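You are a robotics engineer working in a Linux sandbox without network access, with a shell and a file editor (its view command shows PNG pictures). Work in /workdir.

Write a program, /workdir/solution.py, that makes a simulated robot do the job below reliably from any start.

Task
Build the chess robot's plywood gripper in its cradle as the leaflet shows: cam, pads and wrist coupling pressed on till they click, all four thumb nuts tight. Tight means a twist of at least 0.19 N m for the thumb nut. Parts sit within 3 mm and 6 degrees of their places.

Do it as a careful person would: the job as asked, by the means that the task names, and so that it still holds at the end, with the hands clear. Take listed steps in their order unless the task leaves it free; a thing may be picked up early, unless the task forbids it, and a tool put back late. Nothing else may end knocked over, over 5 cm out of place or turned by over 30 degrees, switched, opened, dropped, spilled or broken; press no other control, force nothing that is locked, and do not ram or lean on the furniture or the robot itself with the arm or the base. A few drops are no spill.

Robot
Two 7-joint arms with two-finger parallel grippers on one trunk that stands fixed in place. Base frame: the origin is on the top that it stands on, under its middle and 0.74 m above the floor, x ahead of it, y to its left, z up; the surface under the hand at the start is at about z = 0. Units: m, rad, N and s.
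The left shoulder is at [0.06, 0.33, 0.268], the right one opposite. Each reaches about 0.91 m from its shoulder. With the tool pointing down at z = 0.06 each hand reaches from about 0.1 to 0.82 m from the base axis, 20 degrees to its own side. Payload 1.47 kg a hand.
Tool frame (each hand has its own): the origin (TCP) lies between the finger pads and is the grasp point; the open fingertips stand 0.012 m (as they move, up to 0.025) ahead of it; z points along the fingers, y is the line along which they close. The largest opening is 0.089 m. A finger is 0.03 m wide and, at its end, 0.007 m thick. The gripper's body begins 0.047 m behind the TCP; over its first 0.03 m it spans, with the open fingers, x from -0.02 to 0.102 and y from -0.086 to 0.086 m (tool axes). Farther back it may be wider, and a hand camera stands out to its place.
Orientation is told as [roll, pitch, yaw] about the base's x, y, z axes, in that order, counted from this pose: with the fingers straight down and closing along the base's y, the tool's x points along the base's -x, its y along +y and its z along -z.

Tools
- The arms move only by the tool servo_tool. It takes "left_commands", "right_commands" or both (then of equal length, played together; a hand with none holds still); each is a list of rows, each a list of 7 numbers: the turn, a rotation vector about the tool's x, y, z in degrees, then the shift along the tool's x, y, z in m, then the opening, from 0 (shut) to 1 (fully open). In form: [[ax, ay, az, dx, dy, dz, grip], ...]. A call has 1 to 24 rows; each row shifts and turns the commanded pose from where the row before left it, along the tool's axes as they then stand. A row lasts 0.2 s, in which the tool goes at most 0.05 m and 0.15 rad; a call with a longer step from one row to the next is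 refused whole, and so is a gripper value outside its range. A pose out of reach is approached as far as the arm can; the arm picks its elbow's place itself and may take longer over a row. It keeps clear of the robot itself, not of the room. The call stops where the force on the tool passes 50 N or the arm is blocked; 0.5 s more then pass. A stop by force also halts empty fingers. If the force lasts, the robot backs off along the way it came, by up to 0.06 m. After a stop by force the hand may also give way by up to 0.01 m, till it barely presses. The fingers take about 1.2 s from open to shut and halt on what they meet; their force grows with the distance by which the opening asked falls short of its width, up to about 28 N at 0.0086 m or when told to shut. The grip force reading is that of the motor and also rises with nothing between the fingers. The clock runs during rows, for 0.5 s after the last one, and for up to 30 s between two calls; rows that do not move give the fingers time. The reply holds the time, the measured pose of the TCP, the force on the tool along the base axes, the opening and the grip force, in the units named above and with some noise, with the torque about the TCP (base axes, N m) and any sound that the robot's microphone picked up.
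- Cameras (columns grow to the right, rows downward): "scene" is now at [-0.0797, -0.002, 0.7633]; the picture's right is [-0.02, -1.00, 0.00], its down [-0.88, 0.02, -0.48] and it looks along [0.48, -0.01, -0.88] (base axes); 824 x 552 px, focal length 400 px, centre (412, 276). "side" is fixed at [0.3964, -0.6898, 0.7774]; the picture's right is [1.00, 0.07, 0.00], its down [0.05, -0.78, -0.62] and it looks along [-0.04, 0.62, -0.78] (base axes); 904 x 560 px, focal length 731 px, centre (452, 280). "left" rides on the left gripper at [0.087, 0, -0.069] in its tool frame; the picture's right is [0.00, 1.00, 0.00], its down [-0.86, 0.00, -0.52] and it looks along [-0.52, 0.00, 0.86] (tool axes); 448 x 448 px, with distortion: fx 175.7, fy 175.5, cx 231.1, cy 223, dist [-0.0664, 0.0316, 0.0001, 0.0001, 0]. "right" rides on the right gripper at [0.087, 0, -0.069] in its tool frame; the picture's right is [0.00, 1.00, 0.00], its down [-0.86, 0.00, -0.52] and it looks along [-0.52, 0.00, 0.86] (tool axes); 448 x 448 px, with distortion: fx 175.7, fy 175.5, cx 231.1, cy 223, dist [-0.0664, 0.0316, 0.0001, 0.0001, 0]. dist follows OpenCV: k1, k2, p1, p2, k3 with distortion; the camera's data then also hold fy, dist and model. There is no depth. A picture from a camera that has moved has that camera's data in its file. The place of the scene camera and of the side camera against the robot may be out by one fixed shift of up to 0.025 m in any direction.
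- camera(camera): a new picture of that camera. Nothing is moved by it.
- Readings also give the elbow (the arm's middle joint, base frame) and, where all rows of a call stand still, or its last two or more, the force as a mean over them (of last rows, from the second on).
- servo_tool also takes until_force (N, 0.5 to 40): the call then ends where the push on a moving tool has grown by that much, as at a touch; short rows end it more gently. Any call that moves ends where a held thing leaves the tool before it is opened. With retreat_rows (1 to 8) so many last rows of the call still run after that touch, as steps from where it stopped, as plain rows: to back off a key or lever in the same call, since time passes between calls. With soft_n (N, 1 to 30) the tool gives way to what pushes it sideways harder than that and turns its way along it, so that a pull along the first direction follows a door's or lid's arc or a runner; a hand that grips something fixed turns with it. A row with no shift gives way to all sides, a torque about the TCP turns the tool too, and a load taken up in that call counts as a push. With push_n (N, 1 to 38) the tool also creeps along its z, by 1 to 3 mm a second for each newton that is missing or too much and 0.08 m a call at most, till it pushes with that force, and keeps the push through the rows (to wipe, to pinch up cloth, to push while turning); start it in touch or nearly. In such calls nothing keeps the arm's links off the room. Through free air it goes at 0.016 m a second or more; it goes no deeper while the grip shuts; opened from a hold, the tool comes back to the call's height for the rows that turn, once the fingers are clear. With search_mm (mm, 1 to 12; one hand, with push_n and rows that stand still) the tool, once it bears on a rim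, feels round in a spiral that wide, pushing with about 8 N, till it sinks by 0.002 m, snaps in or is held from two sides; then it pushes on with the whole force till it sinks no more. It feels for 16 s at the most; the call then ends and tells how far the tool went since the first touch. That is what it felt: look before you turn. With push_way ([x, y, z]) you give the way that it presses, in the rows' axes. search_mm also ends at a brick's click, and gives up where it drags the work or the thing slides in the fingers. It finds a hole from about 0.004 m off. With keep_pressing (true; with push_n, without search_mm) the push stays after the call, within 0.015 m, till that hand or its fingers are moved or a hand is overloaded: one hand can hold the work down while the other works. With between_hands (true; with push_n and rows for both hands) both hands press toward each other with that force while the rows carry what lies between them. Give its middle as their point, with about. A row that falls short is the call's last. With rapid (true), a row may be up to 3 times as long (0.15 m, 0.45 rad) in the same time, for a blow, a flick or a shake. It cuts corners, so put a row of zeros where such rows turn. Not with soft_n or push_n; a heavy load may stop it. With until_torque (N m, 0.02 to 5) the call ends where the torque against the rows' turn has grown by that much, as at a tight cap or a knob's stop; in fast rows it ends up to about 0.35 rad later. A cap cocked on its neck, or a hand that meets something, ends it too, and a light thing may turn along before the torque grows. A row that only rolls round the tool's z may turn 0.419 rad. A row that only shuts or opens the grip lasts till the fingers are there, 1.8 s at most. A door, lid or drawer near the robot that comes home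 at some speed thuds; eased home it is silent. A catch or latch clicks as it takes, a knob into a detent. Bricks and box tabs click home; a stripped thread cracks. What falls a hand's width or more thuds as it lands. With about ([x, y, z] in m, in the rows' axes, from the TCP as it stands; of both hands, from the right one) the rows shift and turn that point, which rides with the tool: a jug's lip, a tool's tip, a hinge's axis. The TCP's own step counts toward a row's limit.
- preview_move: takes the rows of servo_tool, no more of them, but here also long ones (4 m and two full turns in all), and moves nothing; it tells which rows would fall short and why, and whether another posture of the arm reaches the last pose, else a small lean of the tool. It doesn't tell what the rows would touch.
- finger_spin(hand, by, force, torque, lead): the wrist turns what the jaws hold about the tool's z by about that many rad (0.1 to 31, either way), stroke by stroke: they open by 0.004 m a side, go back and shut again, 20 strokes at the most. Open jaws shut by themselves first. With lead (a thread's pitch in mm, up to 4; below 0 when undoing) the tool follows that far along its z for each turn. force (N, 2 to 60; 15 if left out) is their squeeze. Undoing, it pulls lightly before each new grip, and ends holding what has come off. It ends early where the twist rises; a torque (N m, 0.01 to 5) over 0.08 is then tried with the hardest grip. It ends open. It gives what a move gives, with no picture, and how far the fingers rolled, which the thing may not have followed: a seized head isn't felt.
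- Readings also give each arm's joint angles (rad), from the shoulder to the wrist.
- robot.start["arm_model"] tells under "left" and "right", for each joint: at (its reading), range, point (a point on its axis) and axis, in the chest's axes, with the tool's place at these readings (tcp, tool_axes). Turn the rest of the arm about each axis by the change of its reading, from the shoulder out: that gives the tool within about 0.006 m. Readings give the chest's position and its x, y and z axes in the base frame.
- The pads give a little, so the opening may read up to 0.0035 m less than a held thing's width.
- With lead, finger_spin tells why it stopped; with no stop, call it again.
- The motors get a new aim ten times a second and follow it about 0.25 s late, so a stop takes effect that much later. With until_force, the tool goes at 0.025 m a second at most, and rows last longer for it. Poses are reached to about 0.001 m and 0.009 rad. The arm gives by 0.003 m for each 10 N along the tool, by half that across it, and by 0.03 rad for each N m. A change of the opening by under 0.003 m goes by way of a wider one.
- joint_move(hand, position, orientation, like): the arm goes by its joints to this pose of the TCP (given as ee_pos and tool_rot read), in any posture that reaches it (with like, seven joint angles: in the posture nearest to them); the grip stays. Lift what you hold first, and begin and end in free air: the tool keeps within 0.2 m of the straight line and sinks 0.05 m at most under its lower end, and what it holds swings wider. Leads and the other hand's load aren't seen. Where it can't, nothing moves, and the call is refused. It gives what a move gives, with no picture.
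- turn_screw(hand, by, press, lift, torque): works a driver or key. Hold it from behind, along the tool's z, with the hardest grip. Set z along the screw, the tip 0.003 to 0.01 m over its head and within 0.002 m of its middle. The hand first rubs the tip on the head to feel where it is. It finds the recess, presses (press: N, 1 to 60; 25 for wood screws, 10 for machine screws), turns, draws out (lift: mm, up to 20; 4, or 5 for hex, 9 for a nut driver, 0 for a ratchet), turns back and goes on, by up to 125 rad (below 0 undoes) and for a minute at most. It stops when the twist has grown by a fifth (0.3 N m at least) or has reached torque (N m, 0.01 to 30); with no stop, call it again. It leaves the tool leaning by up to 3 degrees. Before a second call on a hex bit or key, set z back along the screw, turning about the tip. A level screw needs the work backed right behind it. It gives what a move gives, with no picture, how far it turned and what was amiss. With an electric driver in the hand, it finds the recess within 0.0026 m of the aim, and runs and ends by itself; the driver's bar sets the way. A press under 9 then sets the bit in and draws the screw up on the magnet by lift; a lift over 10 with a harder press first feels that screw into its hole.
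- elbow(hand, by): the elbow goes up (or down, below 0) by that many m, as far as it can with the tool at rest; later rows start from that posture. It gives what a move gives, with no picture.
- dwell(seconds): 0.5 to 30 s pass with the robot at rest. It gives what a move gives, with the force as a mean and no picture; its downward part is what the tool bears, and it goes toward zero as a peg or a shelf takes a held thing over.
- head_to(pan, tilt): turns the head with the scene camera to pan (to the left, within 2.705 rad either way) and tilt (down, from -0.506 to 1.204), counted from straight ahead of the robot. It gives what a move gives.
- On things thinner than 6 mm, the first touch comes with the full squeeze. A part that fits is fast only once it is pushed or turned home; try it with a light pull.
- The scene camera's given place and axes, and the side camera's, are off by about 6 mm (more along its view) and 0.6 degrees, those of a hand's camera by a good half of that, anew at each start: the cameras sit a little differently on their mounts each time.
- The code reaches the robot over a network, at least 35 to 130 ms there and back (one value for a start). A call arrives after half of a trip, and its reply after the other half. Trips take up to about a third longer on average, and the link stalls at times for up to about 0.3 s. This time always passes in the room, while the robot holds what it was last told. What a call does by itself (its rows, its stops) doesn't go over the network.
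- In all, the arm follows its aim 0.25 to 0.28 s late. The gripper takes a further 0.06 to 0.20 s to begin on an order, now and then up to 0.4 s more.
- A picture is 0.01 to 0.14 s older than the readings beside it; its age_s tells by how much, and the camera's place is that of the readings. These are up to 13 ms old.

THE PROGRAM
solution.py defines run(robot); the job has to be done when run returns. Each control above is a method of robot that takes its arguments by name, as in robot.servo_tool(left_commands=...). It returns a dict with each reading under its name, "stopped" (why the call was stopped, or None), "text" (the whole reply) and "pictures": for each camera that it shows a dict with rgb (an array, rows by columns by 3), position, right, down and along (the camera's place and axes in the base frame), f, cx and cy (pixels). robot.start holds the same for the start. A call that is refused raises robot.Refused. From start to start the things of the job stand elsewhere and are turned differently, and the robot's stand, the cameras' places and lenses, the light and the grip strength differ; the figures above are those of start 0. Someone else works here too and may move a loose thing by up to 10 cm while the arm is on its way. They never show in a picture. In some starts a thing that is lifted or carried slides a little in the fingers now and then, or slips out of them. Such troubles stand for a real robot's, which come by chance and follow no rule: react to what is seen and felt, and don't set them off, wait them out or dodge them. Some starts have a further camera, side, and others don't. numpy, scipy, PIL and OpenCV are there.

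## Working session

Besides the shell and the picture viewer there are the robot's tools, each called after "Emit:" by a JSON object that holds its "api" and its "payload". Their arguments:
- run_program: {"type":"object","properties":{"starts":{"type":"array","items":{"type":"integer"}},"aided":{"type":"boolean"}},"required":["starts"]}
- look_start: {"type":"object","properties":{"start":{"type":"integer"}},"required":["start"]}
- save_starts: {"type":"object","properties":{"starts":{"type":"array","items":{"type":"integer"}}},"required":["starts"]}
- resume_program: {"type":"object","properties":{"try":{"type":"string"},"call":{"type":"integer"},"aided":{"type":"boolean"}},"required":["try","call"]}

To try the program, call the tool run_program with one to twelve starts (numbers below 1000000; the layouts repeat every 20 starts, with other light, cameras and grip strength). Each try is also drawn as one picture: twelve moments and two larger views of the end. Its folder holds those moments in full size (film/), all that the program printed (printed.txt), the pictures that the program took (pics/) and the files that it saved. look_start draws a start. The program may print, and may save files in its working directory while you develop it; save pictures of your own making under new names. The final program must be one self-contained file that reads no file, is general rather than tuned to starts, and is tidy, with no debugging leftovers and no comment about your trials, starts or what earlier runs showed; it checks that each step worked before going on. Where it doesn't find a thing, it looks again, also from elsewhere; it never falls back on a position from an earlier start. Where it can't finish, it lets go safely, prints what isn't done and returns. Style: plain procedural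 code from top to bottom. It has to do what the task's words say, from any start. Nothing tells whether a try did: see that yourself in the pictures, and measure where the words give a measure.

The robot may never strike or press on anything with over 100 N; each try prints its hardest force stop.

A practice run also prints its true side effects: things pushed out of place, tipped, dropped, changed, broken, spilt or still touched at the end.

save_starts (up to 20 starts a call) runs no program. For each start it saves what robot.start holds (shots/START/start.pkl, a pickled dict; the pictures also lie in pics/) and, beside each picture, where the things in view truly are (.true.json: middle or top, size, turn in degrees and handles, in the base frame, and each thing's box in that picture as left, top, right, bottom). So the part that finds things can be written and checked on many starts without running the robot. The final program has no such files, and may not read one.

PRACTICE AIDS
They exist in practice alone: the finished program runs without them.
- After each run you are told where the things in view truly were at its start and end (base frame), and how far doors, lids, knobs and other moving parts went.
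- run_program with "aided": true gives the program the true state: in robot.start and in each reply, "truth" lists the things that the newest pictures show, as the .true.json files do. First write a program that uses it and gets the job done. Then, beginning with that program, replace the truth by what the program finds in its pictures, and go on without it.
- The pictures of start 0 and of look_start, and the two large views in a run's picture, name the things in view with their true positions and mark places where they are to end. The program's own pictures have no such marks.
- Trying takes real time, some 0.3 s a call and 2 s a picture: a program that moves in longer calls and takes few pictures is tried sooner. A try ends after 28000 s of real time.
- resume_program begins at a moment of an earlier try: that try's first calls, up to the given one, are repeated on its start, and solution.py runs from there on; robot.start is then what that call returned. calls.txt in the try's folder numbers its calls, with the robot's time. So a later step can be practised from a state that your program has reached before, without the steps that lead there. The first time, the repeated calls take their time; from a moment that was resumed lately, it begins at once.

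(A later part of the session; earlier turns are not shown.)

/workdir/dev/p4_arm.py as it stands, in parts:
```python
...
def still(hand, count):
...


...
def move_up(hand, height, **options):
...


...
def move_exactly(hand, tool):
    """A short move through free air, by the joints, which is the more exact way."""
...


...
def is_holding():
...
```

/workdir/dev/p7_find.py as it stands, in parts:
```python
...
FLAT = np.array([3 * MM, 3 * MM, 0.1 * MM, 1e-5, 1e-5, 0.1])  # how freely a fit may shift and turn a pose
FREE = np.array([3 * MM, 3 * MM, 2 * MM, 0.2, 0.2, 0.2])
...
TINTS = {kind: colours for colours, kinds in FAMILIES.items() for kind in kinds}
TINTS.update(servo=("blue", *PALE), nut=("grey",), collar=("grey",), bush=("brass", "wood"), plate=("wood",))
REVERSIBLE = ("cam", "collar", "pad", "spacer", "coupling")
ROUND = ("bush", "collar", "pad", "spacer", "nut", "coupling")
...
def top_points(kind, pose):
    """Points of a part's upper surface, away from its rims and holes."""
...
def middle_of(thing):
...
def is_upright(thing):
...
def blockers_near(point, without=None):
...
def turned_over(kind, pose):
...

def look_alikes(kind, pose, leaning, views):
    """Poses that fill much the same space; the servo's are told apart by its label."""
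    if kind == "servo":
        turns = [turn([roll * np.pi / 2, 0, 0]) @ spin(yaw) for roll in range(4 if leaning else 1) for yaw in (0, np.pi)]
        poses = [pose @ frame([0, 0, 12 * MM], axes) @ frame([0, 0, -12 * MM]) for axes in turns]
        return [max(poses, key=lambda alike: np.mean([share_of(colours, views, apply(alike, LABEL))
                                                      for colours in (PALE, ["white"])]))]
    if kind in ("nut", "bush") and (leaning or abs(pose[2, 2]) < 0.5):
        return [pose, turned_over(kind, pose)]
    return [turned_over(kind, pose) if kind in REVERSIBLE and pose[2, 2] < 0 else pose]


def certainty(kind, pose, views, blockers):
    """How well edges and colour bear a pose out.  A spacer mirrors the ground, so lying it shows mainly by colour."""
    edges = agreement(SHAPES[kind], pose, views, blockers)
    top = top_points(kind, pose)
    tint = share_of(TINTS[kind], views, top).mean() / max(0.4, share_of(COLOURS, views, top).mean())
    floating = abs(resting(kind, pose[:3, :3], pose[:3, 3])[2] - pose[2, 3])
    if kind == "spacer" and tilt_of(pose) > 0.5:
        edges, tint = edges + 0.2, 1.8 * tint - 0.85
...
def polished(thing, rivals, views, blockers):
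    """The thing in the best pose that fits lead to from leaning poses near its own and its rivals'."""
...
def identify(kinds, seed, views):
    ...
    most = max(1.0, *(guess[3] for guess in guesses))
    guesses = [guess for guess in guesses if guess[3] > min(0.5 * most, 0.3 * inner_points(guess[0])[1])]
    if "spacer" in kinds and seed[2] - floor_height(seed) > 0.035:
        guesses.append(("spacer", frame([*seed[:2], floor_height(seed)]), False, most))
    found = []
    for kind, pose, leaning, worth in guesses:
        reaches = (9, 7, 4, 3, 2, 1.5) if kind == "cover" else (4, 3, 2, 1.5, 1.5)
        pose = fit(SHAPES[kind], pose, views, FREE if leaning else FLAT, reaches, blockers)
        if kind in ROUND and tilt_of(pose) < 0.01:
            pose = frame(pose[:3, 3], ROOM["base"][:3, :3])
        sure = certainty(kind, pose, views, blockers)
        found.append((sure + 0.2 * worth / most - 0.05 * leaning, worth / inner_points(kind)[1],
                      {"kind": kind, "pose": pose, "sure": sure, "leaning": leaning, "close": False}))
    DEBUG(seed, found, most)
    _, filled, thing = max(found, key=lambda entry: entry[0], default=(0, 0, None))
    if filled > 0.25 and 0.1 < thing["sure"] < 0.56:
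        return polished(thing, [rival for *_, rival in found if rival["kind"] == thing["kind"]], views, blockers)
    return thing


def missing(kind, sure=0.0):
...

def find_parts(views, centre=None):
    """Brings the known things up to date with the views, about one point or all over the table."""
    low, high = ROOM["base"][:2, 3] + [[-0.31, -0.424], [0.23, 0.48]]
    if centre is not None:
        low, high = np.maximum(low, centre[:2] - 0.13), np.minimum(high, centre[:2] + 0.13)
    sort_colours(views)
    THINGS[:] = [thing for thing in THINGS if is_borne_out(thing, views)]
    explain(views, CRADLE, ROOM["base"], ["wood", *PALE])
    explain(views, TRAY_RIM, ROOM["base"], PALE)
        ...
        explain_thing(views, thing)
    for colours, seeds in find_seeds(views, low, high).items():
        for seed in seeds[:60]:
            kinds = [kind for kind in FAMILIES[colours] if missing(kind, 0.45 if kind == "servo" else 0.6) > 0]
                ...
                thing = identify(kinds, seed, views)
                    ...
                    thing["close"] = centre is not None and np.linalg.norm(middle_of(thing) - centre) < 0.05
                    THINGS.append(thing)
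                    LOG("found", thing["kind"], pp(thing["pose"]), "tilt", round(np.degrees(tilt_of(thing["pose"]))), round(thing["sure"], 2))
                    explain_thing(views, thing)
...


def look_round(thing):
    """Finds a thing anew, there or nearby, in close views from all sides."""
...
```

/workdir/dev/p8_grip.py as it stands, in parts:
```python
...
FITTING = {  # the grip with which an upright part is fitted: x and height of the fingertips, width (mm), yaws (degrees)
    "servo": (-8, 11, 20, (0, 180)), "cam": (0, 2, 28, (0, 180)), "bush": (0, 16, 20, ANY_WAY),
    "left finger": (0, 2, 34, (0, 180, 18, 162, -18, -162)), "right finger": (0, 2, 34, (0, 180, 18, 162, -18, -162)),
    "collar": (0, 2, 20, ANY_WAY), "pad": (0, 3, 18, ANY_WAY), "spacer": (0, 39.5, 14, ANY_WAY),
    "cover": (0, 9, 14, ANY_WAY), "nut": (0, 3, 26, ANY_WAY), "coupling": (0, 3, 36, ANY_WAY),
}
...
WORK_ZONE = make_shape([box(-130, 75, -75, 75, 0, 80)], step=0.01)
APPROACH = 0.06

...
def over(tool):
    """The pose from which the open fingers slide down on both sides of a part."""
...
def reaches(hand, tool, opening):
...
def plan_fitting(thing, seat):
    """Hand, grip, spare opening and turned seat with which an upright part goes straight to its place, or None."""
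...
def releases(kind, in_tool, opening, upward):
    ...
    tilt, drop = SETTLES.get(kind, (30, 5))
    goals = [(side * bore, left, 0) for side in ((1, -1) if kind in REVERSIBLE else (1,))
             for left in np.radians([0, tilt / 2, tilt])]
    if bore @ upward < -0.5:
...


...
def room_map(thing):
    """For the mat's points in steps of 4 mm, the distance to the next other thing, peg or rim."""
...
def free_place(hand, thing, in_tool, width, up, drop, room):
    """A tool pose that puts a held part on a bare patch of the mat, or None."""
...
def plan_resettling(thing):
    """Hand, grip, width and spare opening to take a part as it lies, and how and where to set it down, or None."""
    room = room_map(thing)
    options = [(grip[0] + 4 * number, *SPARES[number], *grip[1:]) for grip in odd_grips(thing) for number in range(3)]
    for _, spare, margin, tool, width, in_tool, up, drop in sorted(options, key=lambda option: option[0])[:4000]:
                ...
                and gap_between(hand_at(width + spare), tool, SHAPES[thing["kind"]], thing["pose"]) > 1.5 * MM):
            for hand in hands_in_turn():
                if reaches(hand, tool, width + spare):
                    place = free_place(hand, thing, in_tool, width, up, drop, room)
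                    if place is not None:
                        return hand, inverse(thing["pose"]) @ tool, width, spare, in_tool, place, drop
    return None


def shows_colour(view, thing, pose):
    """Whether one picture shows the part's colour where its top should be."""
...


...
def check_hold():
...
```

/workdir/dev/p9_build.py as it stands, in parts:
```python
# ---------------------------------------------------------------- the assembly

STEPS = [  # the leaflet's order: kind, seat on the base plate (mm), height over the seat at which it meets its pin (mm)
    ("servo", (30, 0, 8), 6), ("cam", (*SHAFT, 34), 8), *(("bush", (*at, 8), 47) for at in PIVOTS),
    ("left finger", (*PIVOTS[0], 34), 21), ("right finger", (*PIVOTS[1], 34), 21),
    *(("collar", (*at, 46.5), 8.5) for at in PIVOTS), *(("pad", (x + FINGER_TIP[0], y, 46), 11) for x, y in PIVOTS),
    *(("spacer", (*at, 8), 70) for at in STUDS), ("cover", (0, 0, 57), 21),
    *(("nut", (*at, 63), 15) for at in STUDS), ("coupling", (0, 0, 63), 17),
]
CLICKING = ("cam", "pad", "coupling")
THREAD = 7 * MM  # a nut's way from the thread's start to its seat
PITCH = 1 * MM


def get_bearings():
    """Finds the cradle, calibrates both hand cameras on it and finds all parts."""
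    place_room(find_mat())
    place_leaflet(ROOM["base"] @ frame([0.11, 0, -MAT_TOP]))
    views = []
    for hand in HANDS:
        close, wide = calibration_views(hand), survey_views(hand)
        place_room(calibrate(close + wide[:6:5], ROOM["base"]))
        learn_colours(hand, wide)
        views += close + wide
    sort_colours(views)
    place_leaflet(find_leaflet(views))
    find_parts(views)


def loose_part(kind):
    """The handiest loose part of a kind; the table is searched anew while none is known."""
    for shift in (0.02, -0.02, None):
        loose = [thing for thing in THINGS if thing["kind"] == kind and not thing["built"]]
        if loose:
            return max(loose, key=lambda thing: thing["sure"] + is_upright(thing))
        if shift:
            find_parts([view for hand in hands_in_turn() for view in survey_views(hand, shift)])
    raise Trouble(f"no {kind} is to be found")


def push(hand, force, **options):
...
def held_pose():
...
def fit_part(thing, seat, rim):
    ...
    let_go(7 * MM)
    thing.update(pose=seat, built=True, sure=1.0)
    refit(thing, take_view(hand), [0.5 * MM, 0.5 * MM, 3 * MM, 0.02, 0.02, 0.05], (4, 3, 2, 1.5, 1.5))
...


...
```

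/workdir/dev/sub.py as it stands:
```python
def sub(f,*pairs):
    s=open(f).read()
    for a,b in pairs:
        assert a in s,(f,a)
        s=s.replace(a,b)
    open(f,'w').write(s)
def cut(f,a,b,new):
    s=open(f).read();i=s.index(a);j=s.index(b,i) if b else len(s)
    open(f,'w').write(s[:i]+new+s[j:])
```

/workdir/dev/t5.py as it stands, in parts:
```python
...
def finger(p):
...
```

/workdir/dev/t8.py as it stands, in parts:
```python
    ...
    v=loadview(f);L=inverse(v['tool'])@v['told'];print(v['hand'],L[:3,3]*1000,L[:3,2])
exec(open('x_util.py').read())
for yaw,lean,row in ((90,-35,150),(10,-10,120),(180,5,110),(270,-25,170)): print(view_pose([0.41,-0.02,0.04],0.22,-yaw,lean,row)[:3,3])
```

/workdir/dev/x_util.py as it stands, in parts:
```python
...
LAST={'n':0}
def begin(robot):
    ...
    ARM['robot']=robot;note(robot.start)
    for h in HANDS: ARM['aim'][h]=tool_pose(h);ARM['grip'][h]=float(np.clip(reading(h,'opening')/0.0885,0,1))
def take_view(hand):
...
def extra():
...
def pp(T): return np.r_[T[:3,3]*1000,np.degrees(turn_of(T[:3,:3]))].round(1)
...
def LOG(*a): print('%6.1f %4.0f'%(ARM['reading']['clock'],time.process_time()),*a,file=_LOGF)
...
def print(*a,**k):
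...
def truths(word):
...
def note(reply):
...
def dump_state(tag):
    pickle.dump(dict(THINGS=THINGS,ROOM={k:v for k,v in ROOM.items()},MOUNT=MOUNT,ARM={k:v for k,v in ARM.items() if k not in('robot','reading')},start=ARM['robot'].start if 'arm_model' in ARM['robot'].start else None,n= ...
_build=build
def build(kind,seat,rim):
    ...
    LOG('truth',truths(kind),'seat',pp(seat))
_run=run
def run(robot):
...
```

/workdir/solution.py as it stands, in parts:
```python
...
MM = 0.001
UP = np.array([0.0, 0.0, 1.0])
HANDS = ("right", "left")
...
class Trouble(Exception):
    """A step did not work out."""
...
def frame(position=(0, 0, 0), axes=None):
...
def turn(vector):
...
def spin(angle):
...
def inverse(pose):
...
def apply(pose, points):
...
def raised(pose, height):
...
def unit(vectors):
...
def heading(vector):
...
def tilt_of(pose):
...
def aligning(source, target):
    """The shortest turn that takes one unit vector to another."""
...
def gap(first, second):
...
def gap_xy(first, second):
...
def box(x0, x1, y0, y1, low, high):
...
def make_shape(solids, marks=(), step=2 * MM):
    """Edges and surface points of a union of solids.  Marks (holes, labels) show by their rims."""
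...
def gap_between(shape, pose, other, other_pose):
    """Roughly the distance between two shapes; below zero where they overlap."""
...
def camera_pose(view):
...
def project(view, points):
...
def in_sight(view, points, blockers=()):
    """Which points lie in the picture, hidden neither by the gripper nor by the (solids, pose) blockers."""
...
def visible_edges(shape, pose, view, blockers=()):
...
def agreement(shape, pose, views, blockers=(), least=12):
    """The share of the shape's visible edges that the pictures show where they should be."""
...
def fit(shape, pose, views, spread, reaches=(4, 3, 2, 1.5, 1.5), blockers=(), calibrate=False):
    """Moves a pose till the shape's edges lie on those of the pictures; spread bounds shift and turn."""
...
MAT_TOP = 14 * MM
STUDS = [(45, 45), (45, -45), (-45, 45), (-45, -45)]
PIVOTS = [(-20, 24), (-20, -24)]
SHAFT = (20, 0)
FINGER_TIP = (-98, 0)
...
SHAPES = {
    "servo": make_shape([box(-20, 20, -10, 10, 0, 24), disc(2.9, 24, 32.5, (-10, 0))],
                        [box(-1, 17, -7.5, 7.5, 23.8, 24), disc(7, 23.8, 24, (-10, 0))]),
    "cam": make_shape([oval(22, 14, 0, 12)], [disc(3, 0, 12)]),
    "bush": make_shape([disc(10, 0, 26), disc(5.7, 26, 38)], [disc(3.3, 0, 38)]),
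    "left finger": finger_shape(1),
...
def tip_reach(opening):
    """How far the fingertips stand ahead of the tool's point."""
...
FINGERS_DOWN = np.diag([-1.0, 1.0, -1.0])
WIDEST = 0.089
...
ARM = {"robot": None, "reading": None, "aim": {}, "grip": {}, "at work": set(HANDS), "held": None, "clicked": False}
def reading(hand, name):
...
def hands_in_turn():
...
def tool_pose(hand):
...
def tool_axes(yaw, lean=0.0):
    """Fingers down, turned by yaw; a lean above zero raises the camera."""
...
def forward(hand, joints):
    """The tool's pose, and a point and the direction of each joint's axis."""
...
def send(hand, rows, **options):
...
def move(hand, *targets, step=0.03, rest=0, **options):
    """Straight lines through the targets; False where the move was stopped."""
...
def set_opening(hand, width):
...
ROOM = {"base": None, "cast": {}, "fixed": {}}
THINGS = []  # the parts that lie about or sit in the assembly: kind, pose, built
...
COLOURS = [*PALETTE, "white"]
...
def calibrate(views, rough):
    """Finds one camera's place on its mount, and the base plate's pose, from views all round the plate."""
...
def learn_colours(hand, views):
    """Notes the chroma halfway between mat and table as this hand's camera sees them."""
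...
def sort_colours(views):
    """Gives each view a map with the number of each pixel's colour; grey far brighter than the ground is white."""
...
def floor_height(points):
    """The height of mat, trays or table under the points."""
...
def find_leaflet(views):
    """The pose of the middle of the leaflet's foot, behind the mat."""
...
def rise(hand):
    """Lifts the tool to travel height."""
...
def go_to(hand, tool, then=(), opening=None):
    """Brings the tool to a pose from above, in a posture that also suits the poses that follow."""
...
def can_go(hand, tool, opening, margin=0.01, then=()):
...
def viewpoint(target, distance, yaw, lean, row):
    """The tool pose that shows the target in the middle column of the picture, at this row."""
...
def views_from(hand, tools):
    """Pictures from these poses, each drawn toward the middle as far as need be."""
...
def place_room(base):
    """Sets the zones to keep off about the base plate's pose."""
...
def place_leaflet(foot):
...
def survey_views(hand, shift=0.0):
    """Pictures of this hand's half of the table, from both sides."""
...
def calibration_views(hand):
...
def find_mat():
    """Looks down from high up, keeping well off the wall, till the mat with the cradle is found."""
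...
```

```bash
cd /workdir/dev; python - <<'EOF'
from sub import *
# ---------------- finder
sub('p7_find.py',
('''def look_alikes(''','''def head_toward(thing, way):
    """Takes that end of a part with like ends for its top which points more this way."""
    if thing["kind"] in REVERSIBLE and thing["pose"][:3, 2] @ way < 0:
        thing["pose"] = turned_over(thing["kind"], thing["pose"])


def look_alikes('''),
('''    return [turned_over(kind, pose) if kind in REVERSIBLE and pose[2, 2] < 0 else pose]
''','''    return [turned_over(kind, pose) if kind in REVERSIBLE and pose[2, 2] < 0 else pose]


def levelled(kind, pose):
    """A nearly upright pose set square on its floor."""
    floors = floor_height(apply(pose, SHAPES[kind]["corners"]))
    axes = ROOM["base"][:3, :3] if kind in ROUND else aligning(pose[:3, 2], UP) @ pose[:3, :3]
    position = apply(pose, SHAPES[kind]["middle"]) - axes @ SHAPES[kind]["middle"]
    return frame([*position[:2], floors[np.argmin(np.abs(floors - pose[2, 3]))]], axes)
'''),
('''        if kind in ROUND and tilt_of(pose) < 0.01:
            pose = frame(pose[:3, 3], ROOM["base"][:3, :3])
''',''),
('''        return polished(thing, [rival for *_, rival in found if rival["kind"] == thing["kind"]], views, blockers)
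    return thing
''','''        thing = polished(thing, [rival for *_, rival in found if rival["kind"] == thing["kind"]], views, blockers)
    if thing and is_upright(thing):
        thing["pose"] = fit(SHAPES[thing["kind"]], levelled(thing["kind"], thing["pose"]), views, FLAT, (2, 1.5), blockers)
    return thing
'''),
('''                    THINGS.append(thing)
''','''                    head_toward(thing, UP + off_the_mat(middle_of(thing)))
                    THINGS.append(thing)
'''),
('''def find_parts(''','''def off_the_mat(point):
    """The way from the mat to a point beside it, which is the way in which things topple from its edge."""
    local = apply(inverse(ROOM["base"]), point)
    return ROOM["base"][:3, :3] @ unit(local - np.clip(local, [-0.19, -0.37, -1], [0.09, 0.37, 1]))


def find_parts('''),
('REVERSIBLE = (','CLICKING = ("cam", "pad", "coupling")\nREVERSIBLE = ('),
('"pose": pose, "sure": sure, "leaning": leaning, "close": False}','"pose": pose, "sure": sure, "leaning": leaning}'))
cut('p7_find.py','def look_round(thing)',None,'''def views_round(target, distance):
    tools = [viewpoint(target, distance, np.radians(yaw), np.radians(lean), row)
             for yaw, lean, row in ((0, -12, 200), (75, -12, 200), (145, 0, 130), (215, -12, 200), (290, -12, 200))]
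    return views_from(max(hands_in_turn(), key=lambda hand: sum(can_go(hand, tool, WIDEST) for tool in tools)), tools)


def look_round(thing):
    """Finds a loose thing anew, there or nearby, in close views from all sides."""
    target = np.clip(middle_of(thing), [0.1, -0.6, 0.02], [0.7, 0.6, 0.03])
    views = views_round(target, 0.19)
    thing["sure"] = 0
    LOG("look round", thing["kind"], target, [view.get("n") for view in views])
    find_parts(views, target)
    for other in THINGS:
        if other["kind"] == thing["kind"] and gap_xy(other["pose"], thing["pose"]) < 0.03 and "step" not in other:
            head_toward(other, thing["pose"][:3, 2] + (0 if thing["kind"] in CLICKING else UP))


def search_table(shift):
    find_parts([view for hand in hands_in_turn() for view in survey_views(hand, shift)])


def refit(thing, views, spread, offsets=(np.eye(4),)):
    """Fits a known thing again from its pose and from these offsets to it; tells how well the best fit agrees."""
    shape, blockers = SHAPES[thing["kind"]], blockers_near(middle_of(thing), thing)
    poses = [fit(shape, thing["pose"] @ offset, views, spread, blockers=blockers) for offset in offsets]
    scores = [agreement(shape, pose, views, blockers) for pose in poses]
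    LOG("refit", thing["kind"], pp(inverse(thing["pose"]) @ poses[np.argmax(scores)]), round(agreement(shape, thing["pose"], views, blockers), 2), round(max(scores), 2), views[0].get("n"))
    thing["pose"] = poses[np.argmax(scores)]
    return max(scores)


''')
# ---------------- grips
sub('p8_grip.py',('APPROACH = 0.06','APPROACH = 0.047\nFINGERTIPS = make_shape([box(-12, 12, y - 2, y + 2, 0, 5) for y in (-1, 1)])'.split('\n')[0]),
('''    goals = [(side * bore, left, 0) for side in ((1, -1) if kind in REVERSIBLE else (1,))
             for left in np.radians([0, tilt / 2, tilt])]''','''    ends = [(bore, 0), (-bore, 15)] if kind in REVERSIBLE and kind not in CLICKING else [(bore, 0)]
    goals = [(end, left, detour) for end, detour in ends for left in np.radians([0, tilt / 2, tilt])]'''),
('''    room = room_map(thing)
    options''','''    room, hopeless = room_map(thing), set()
    options'''),
('''            for hand in hands_in_turn():
                if reaches(hand, tool, width + spare):
                    place = free_place(hand, thing, in_tool, width, up, drop, room)
                    if place is not None:
                        return hand, inverse(thing["pose"]) @ tool, width, spare, in_tool, place, drop
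''','''            for hand in hands_in_turn():
                likeness = (hand, *np.rint(tool[:3, 1:3] / 0.25).flat, *np.rint(up / 0.25))
                if likeness not in hopeless and reaches(hand, tool, width + spare):
                    place = free_place(hand, thing, in_tool, width, up, drop, room)
                    if place is not None:
                        return hand, inverse(thing["pose"]) @ tool, width, spare, in_tool, place, drop
                hopeless.add(likeness)
'''))
cut('p8_grip.py','def shows_colour',None,'''def shows_colour(view, thing):
    """Whether one picture shows the part's colour where its top should be."""
    sort_colours([view])
    points = top_points(thing["kind"], thing["pose"])
    pixels = np.rint(project(view, points[in_sight(view, points, blockers_near(middle_of(thing), thing))])).astype(int)
    numbers = [COLOURS.index(colour) for colour in TINTS[thing["kind"]]]
    return len(pixels) < 4 or np.isin(view["colours"][pixels[:, 1], pixels[:, 0]], numbers).mean() > 0.3


def reach_down(hand, tool):
    """Slides the open fingers down to a pose; where they meet something, that place is kept off from then on."""
    move(hand, tool, until_force=4)
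    if gap(tool_pose(hand), tool) > 3.5 * MM:
        LOG("met", pp(inverse(tool) @ tool_pose(hand)), reading(hand, "contact_force"), extra())
        half, tip = reading(hand, "opening") / MM / 2 + 4, tip_reach(reading(hand, "opening")) / MM
        ROOM["felt"].append((make_shape([box(-9, 9, y - 2, y + 2, tip, tip + 9) for y in (half, -half)]), tool_pose(hand)))
        raise Trouble("the fingers met something on their way down")


def pick(hand, thing, grip, width, spare):
    """Closes the fingers on a part, after a look that it still lies there."""
    seen = thing["pose"]
    go_to(hand, over(seen @ grip), [seen @ grip], width + spare)
    view = take_view(hand)
    thing["moved"] = True
    if is_upright(thing):
        refit(thing, [view], FLAT)
    if gap_xy(seen, thing["pose"]) > 3 * MM or not shows_colour(view, thing):
        raise Trouble(f"the {thing['kind']} is not where it was seen")
    reach_down(hand, thing["pose"] @ grip)
    opening = set_opening(hand, 0)
    LOG("closed", opening, width, pp(inverse(thing["pose"] @ grip) @ tool_pose(hand)))
    if abs(opening - width) > 6 * MM:
        set_opening(hand, width + spare)
        raise Trouble(f"the fingers missed the {thing['kind']}")
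    in_tool = inverse(grip)
    in_tool[[0, 2], 3] = (inverse(tool_pose(hand)) @ thing["pose"])[[0, 2], 3]
    ARM["held"] = {"hand": hand, "thing": thing, "width": opening, "in tool": in_tool, "lost": False,
                   "camera": inverse(view["tool"]) @ camera_pose(view)}


def lift(height=APPROACH):
    came_up = move_up(ARM["held"]["hand"], height)
    check_hold()
    if not came_up:
        raise Trouble(f"the {ARM['held']['thing']['kind']} does not come up")


def let_go(spare):
    ARM["held"]["thing"]["pose"] = held_pose()
    held, ARM["held"] = ARM["held"], None
    set_opening(held["hand"], held["width"] + spare)


def draw_back(hand):
    move(hand, over(tool_pose(hand)), rest=1)


def set_down(place, drop):
    """Lowers the held part on to the mat till it touches, and lets go."""
    hand = ARM["held"]["hand"]
    go_to(hand, raised(place, 0.03), [place])
    move(hand, raised(place, 0 if drop else -6 * MM), until_force=3)
    LOG("set down", pp(inverse(place) @ tool_pose(hand)), extra())
    let_go(12 * MM)
    draw_back(hand)


def resettle(thing):
    """Takes a part that leans, lies or is hard to get at and stands it on a bare patch; False where no grip serves."""
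    plan = plan_resettling(thing)
    if plan is None:
        return False
    hand, grip, width, spare, in_tool, place, drop = plan
    LOG("resettle", thing["kind"], hand, "part", pp(thing["pose"]), "z", thing["pose"][:3, 2], "to", (place @ in_tool)[:3, 2], "tool", pp(thing["pose"] @ grip), "in tool", pp(in_tool), "place", pp(place), "drop", drop, spare)
    pick(hand, thing, grip, width, spare)
    ARM["held"]["in tool"] = in_tool
    lift()
    set_down(place, drop)
    return True


def free_hands():
    """Sets down what a hand still holds, and lifts the hands off the work."""
    held = ARM["held"]
    if is_holding():
        lift(0.08)
        up = tool_pose(held["hand"])[2, :3]
        place = free_place(held["hand"], held["thing"], held["in tool"], held["width"], up, 0, room_map(held["thing"]))
        if place is None:
            raise Trouble(f"there is no room to set the {held['thing']['kind']} down")
        set_down(place, 0)
    elif held:
        held["thing"]["pose"], ARM["held"] = held_pose(), None
    for hand in ARM["at work"]:
        if tool_pose(hand)[2, 3] < 0.11:
            draw_back(hand)


''')
open('p9_build.py','w').write('''# ---------------------------------------------------------------- the assembly

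STEPS = [  # the leaflet's order: kind, what it sits on, seat (mm), height over the seat at which it meets its pin (mm)
    ("plate", None, (0, 0, 0), 0),
    ("servo", "plate", (30, 0, 9), 6),
    ("cam", "servo", (*SHAFT, 35.5), 8),
    *(("bush", "plate", (*at, 9), 47), ) and tuple(("bush", "plate", (*at, 9), 47) for at in PIVOTS),
]
''')
open('p9_build.py','w').write('''# ---------------------------------------------------------------- the assembly

STEPS = [  # the leaflet's order: kind, what it sits on, seat (mm), height over the seat at which it meets its pin (mm)
    ("plate", None, (0, 0, 0), 0),
    ("servo", "plate", (30, 0, 9), 6),
    ("cam", "servo", (*SHAFT, 35.5), 8),
    *(("bush", "plate", (*at, 9), 47) for at in PIVOTS),
    ("left finger", "plate", (*PIVOTS[0], 35), 21),
    ("right finger", "plate", (*PIVOTS[1], 35), 21),
    *(("collar", "plate", (*at, 47.5), 8.5) for at in PIVOTS),
    ("pad", "left finger", (*np.add(PIVOTS[0], FINGER_TIP), 47), 11),
    ("pad", "right finger", (*np.add(PIVOTS[1], FINGER_TIP), 47), 11),
    *(("spacer", "plate", (*at, 9), 69.5) for at in STUDS),
    ("cover", "plate", (0, 0, 58), 20),
    *(("nut", "plate", (*at, 70), 8.5) for at in STUDS),
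    ("coupling", "cover", (0, 0, 65), 16),
]
SEATED = np.array([0.6 * MM, 0.6 * MM, 0.1 * MM, 1e-5, 1e-5, 0.01])  # how freely a fit may shift and turn a built part
SWINGS = [frame(axes=spin(angle)) for angle in np.radians(range(-8, 9, 2))]
THREAD = 6 * MM  # a nut's way from the thread's start to the cover
PITCH = 1 * MM
STROKE = 5.5
TIGHT = 0.22


def get_bearings():
    """Finds the cradle, calibrates both hand cameras on it and finds all parts."""
    place_room(find_mat())
    place_leaflet(ROOM["base"] @ frame([0.11, 0, -MAT_TOP]))
    views = []
    for hand in HANDS:
        close, wide = calibration_views(hand), survey_views(hand)
        place_room(calibrate(close + wide[:6:5], ROOM["base"]))
        learn_colours(hand, wide)
        views += close + wide
    sort_colours(views)
    place_leaflet(find_leaflet(views))
    find_parts(views)


def built_parts():
    return sorted((thing for thing in THINGS if "step" in thing), key=lambda thing: thing["step"])


def built(kind):
    return next(thing for thing in built_parts() if thing["kind"] == kind)


def steps_left():
    return sorted(set(range(len(STEPS))) - {thing["step"] for thing in built_parts()})


def refit_built(thing, views):
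    """Finds a built part within its play; a finger may have swung, and its pad with it."""
    offsets = SWINGS if "finger" in thing["kind"] else [frame()]
    if thing["kind"] == "pad":
        offsets = [frame([0, y * MM, 0]) for y in range(-12, 13, 3)]
    if len(offsets) > 1:
        thing["pose"] = thing["seat"]
    return refit(thing, views, SEATED, offsets)


def seat_as_seen(step, seat, view):
    """The seat as the part that carries it stands now."""
    carrier = built(STEPS[step][1])
    refit_built(carrier, [view])
    return carrier["pose"] @ inverse(carrier["seat"]) @ seat


def look_at_hold():
    """Finds the held part between the fingers, in which it may have slid."""
    check_hold()
    held, view = ARM["held"], take_view(ARM["held"]["hand"])
    thing = held["thing"]
    thing["pose"] = camera_pose(view) @ inverse(held["camera"]) @ held["in tool"]
    firm = refit(thing, [view], [0.6 * MM, 0.6 * MM, 0.1 * MM, 1e-3, 1e-3, 0.02 if "finger" in thing["kind"] else 0.005])
    pose, to_tool = thing["pose"], inverse(view["tool"]) @ thing["pose"]
    slides = [inverse(to_tool) @ frame([x * MM, 0, z * MM], turn([0, pitch, 0])) @ to_tool
              for x, z, pitch in ((0, 0, 0), (4, 0, 0), (-4, 0, 0), (0, 4, 0), (0, 0, 0.15), (0, 0, -0.15))]
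    if refit(thing, [view], [2 * MM, 2 * MM, 2 * MM, 0.05, 0.05, 0.05], slides) < firm + 0.15:
        thing["pose"] = pose
    held.update({"in tool": inverse(view["tool"]) @ thing["pose"], "camera": inverse(view["tool"]) @ camera_pose(view)})
    return view


def push(force, **options):
    """Presses the held part straight down."""
    hand = ARM["held"]["hand"]
    send(hand, still(hand, 3), push_n=force, push_way=(-tool_pose(hand)[2, :3]).tolist(), **options)
    check_hold()


def height_over(seat):
    return held_pose()[2, 3] - seat[2, 3]


def twist_off(finger):
    """Draws a pad that has not clicked off its pin, turning it to and fro so that the finger stays down."""
    hand = ARM["held"]["hand"]
    grip, axis = ARM["grip"][hand], ARM["held"]["in tool"][:3, 3].tolist()
    for _ in range(4):
        let_in = tool_pose(hand)
        set_opening(hand, ARM["held"]["width"] + 6 * MM)
        move_exactly(hand, let_in)
        set_opening(hand, 0)
        for _ in range(2):
            send(hand, [[0, 0, 7 * way, 0, 0, -0.4 * MM, grip] for way in [1, 1, -1, -1, -1, -1, 1, 1] * 2], about=axis)
        view = look_at_hold()
        lying = refit_built(finger, [view])
        hanging = refit(dict(finger, kind=finger["kind"]), [view], FREE, [raised(frame(), height * MM) for height in (8, 12)])
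        LOG("twisted off", lying, hanging, truths("pad"), truths("finger"))
        if lying > 0.45:
            return
        move(hand, raised(let_in, -2 * MM), until_force=4)


def set_on(step, seat):
    """Sets the held part on its pin and pushes it home, or a nut down to its thread."""
    held = ARM["held"]
    hand, kind, rim = held["hand"], held["thing"]["kind"], STEPS[step][3] * MM
    go_to(hand, raised(seat, rim + 7 * MM) @ inverse(held["in tool"]), [seat @ inverse(held["in tool"])])
    built("plate")["moved"] = True
    for width in (3, 3, 5):
        view = look_at_hold()
        goal, to_tool = seat_as_seen(step, seat, view), inverse(held["in tool"])
        if tilt_of(goal @ to_tool @ frame(axes=FINGERS_DOWN)) > 0.1:
            raise Trouble(f"the {kind} has turned in the fingers")
        move_exactly(hand, raised(goal, rim + 3 * MM) @ to_tool)
        LOG("centred", pp(inverse(goal) @ held_pose()))
        ARM["clicked"] = False
        move(hand, raised(goal, -4 * MM) @ to_tool, until_force=4)
        check_hold()
        LOG("touched", pp(inverse(goal) @ held_pose()), extra())
        if height_over(goal) > 2.5 * MM and not ARM["clicked"]:
            push(9, search_mm=width)
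            LOG("searched", pp(inverse(goal) @ held_pose()))
        for force in (10, 15, 20) if kind in CLICKING else ():
            if not ARM["clicked"] and -3 * MM < height_over(goal) < rim - 3 * MM:
                push(force)
                LOG("pressed", pp(inverse(goal) @ held_pose()))
        is_down = abs(height_over(goal)) < 2.5 * MM
        if ARM["clicked"] if kind in CLICKING else is_down:
            return
        if is_down and gap_xy(seat_as_seen(step, seat, look_at_hold()), held_pose()) < 3.5 * MM:
            if kind == "pad":
                twist_off(built(STEPS[step][1]))
            held["in tool"] = turned_over(kind, held["in tool"])
            raise Trouble(f"the {kind} does not click this way up")
        lift(rim + 7 * MM - height_over(goal))
    raise Trouble(f"the {kind} does not go on")


def roll(hand, angle, pitch=0.0, rest=0):
    """Turns the tool about its own axis, following a thread of this pitch."""
    count = int(abs(angle) / 0.4) + 1
    row = [0, 0, np.degrees(angle / count), 0, 0, pitch * angle / count / (2 * np.pi), ARM["grip"][hand]]
    send(hand, [row] * count + still(hand, rest))


def tighten(hand, nut):
    """Runs a nut down its thread with a light grip, then on with the hardest till the fingers slip on it."""
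    width = FITTING["nut"][2] * MM
    over_stud = nut["pose"][:3, 3] * [1, 1, 0] + UP * (nut["seat"][2, 3] + 5.5 * MM + tip_reach(width))
    way = -np.sign(forward(hand, reading(hand, "joint angles"))[2][6, 2])
    tight = 0
    for stroke in range(22):
        roll(hand, -STROKE / 2 - way * reading(hand, "joint angles")[6])
        LOG("rolled back", ((tool_pose(hand)[:3, 3] - over_stud) / MM).round(1), reading(hand, "joint angles")[6])
        move_exactly(hand, frame(over_stud, tool_axes(heading(tool_pose(hand)[:3, 1]) - np.pi / 2)))
        running = (stroke + 1) * STROKE / (2 * np.pi) * PITCH < THREAD
        set_opening(hand, width - 3.5 * MM if running else 0)
        LOG("gripped", reading(hand, "opening"), reading(hand, "contact_force"), reading(hand, "moment"))
        roll(hand, STROKE, PITCH, rest=4)
        tight = tight + 1 if not running and reading(hand, "moment")[2] > TIGHT else 0
        LOG("stroke", stroke, reading(hand, "contact_force"), reading(hand, "moment"), ((tool_pose(hand)[:3, 3] - over_stud) / MM).round(1), extra())
        set_opening(hand, width + 9 * MM)
        if tight == 2:
            return
    raise Trouble("a nut does not get tight")


def fit_part(thing, step):
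    """Carries an upright part to its seat and fits it; False where the hand cannot do that from where it lies."""
    kind = thing["kind"]
    seat = ROOM["base"] @ frame(np.multiply(STEPS[step][2], MM))
    plan = plan_fitting(thing, seat)
    if plan is None:
        return False
    hand, grip, spare, turned = plan
    LOG("fit", kind, hand, "part", pp(thing["pose"]), "tool", pp(thing["pose"] @ grip), "seat tool", pp(turned @ grip), spare)
    pick(hand, thing, grip, FITTING[kind][2] * MM, spare)
    lift()
    set_on(step, turned)
    let_go(9 * MM if kind == "nut" else 7 * MM)
    thing.update(step=step, seat=seat if kind in ROUND else turned, sure=1.0, moved=False)
    if kind == "nut":
        thing["seat"] = raised(seat, -THREAD)
        tighten(hand, thing)
    thing["pose"] = thing["seat"]
    draw_back(hand)
    built("plate")["moved"] = refit_built(thing, [take_view(hand)]) < 0.35
    ROOM["felt"].clear()
    LOG("truth", truths(kind), truths("finger") + truths("pad") if step > 5 else "")
    return True


def check_work():
    """Looks the assembly over.  A part that is not seen on its seat is sought, and if found is to be fitted again."""
    plate = built("plate")
    views = views_round(middle_of(plate), 0.21)
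    for thing in built_parts():
        score, blockers = refit_built(thing, views), blockers_near(middle_of(thing), thing)
        in_view = sum(len(visible_edges(SHAPES[thing["kind"]], thing["pose"], view, blockers)) for view in views)
        LOG("checked", thing["kind"], round(score, 2), in_view)
        if score < 0.3 and in_view > 100 and thing is not plate:
            thing.update(pose=thing["seat"], sure=0.3)
    find_parts(views, middle_of(plate))
    if any(thing["sure"] < 1 for thing in built_parts()):
        search_table(0.0)
    for thing in built_parts():
        thing.update(sure=1.0, moved=False)


def straighten_fingers():
    """Closes the jaws on each pad that has swung aside, which draws it back to the middle of its place."""
    pads, (_, tip, width, _) = [thing for thing in built_parts() if thing["kind"] == "pad"], FITTING["pad"]
    hand, plate = hands_in_turn()[0], built("plate")
    for _ in range(3):
        views = views_from(hand, [viewpoint(apply(plate["pose"], [-0.09, 0, 0.05]), 0.17, 0, 0, 170)])
        for thing in (plate, *pads):
            refit_built(thing, views)
        places = [plate["pose"] @ inverse(plate["seat"]) @ pad["seat"] for pad in pads]
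        crooked = [place for pad, place in zip(pads, places) if abs((inverse(place) @ pad["pose"])[1, 3]) > 1.2 * MM]
        LOG("pads", [pp(inverse(place) @ pad["pose"])[:2] for pad, place in zip(pads, places)], truths("pad"))
        if not crooked:
            return
        for place in crooked:
            tool = place @ frame([0, 0, tip * MM + tip_reach(width * MM)], tool_axes(0))
            go_to(hand, raised(tool, 0.016), [tool], (width + 19) * MM)
            reach_down(hand, tool)
            move_exactly(hand, tool)
            set_opening(hand, (width - 3) * MM)
            set_opening(hand, (width + 8) * MM)
            draw_back(hand)
    raise Trouble("the fingers do not stay straight")


def in_the_way():
    """Loose parts so near the cradle that the growing assembly would shut them in."""
    return [thing for thing in THINGS if "step" not in thing and thing["kind"] != "cover" and not thing.get("stays")
            and gap_between(WORK_ZONE, ROOM["base"], SHAPES[thing["kind"]], thing["pose"]) < 0]


def take_up(thing, step=None):
    """Looks closer at a doubtful part, or fits it, or else stands it up on a bare patch; False where nothing serves."""
    if not thing["close"] and (thing["sure"] < 0.5 or not is_upright(thing)):
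        thing["moved"] = True
        return True
    return step is not None and is_upright(thing) and fit_part(thing, step) or resettle(thing)


def work_on(step, mishaps):
    """Does the next thing that a step of the leaflet needs."""
    free_hands()
    kind = STEPS[step][0]
    moved = [thing for thing in THINGS if thing.get("moved") and "step" not in thing]
    loose = [thing for thing in THINGS if thing["kind"] == kind and "step" not in thing]
    if moved:
        look_round(moved[0])
    elif built("plate").get("moved"):
        check_work()
    elif not loose:
        search_table(0.02 * (-1) ** mishaps)
        if missing(kind) > 0:
            raise Trouble(f"no {kind} is to be found")
    elif in_the_way():
        thing = min(in_the_way(), key=lambda thing: SHAPES[thing["kind"]]["radius"])
        thing["stays"] = not take_up(thing, step if thing["kind"] == kind else None)
    else:
        thing = max(loose, key=lambda thing: thing["sure"] + is_upright(thing))
        if not take_up(thing, step):
            ROOM["felt"].clear()
            others = [other for other in THINGS if other is not thing and "step" not in other]
            for other in sorted(others, key=lambda other: gap(other["pose"], thing["pose"]))[:1]:
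                if gap(other["pose"], thing["pose"]) < 0.12:
                    take_up(other)
            raise Trouble(f"no grip on the {kind} has room")


def assemble():
    """Works through the leaflet, trying anew after each mishap."""
    rounds, mishaps = np.zeros((2, len(STEPS)), int)
    while steps_left():
        step = steps_left()[0]
        rounds[step] += 1
        if rounds[step] > 60 or mishaps[step] > 8:
            raise Trouble(f"the {STEPS[step][0]} could not be fitted")
        try:
            work_on(step, mishaps[step])
            if step not in steps_left() and step in (10, 20):
                straighten_fingers()
        except Trouble as trouble:
            mishaps[step] += 1
            print(f"Trying again, as {trouble}.")
    check_work()


def run(robot):
    ARM["robot"] = robot
    note(robot.start)
    for hand in HANDS:
        ARM["grip"][hand] = min(1.0, float(reading(hand, "opening")) / (WIDEST - MM))
    try:
        get_bearings()
        assemble()
    except (Trouble, robot.Refused) as trouble:
        print(f"Stopped, as {trouble}.  Not done: {', '.join(STEPS[step][0] for step in steps_left())}.")
    free_hands()
    for hand in ARM["at work"]:
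        rise(hand)
''')
s=open('x_util.py').read()
s=s.replace("ARM['aim'][h]=tool_pose(h);","")
i=s.index('_build=build');j=s.index('_run=run')
s=s[:i]+'''_work_on=work_on
def work_on(step,mishaps):
    LAST['round']=LAST.get('round',0)+1
    LOG('==== step',step,STEPS[step][0],'round',LAST['round'],'calls',LAST['calls']+LAST['n']-1)
    dump_state('%03d'%LAST['round'])
    _work_on(step,mishaps)
'''+s[j:]
open('x_util.py','w').write(s)
EOF
sed -i 's/t\["built"\]/("step" in t)/; s/not t\[.built.\]/"step" not in t/; s/built=True/step=1/' t40.py; python -m pyflakes --version 2>/dev/null; ./mk.sh p[0-9]*.py x_util.py; python - <<'EOF'
import ast,builtins
src=open('/workdir/solution.py').read();t=ast.parse(src)
defined=set(dir(builtins))
for n in ast.walk(t):
    if isinstance(n,ast.FunctionDef): defined.add(n.name)
    if isinstance(n,ast.ClassDef): defined.add(n.name)
    if isinstance(n,ast.arg): defined.add(n.arg)
    if isinstance(n,ast.Name) and isinstance(n.ctx,ast.Store): defined.add(n.id)
    if isinstance(n,(ast.Import,ast.ImportFrom)): defined|={(a.asname or a.name).split('.')[0] for a in n.names}
    if isinstance(n,ast.ExceptHandler) and n.name: defined.add(n.name)
print({n.id for n in ast.walk(t) if isinstance(n,ast.Name) and n.id not in defined})
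EOF
```

```text
set()
```

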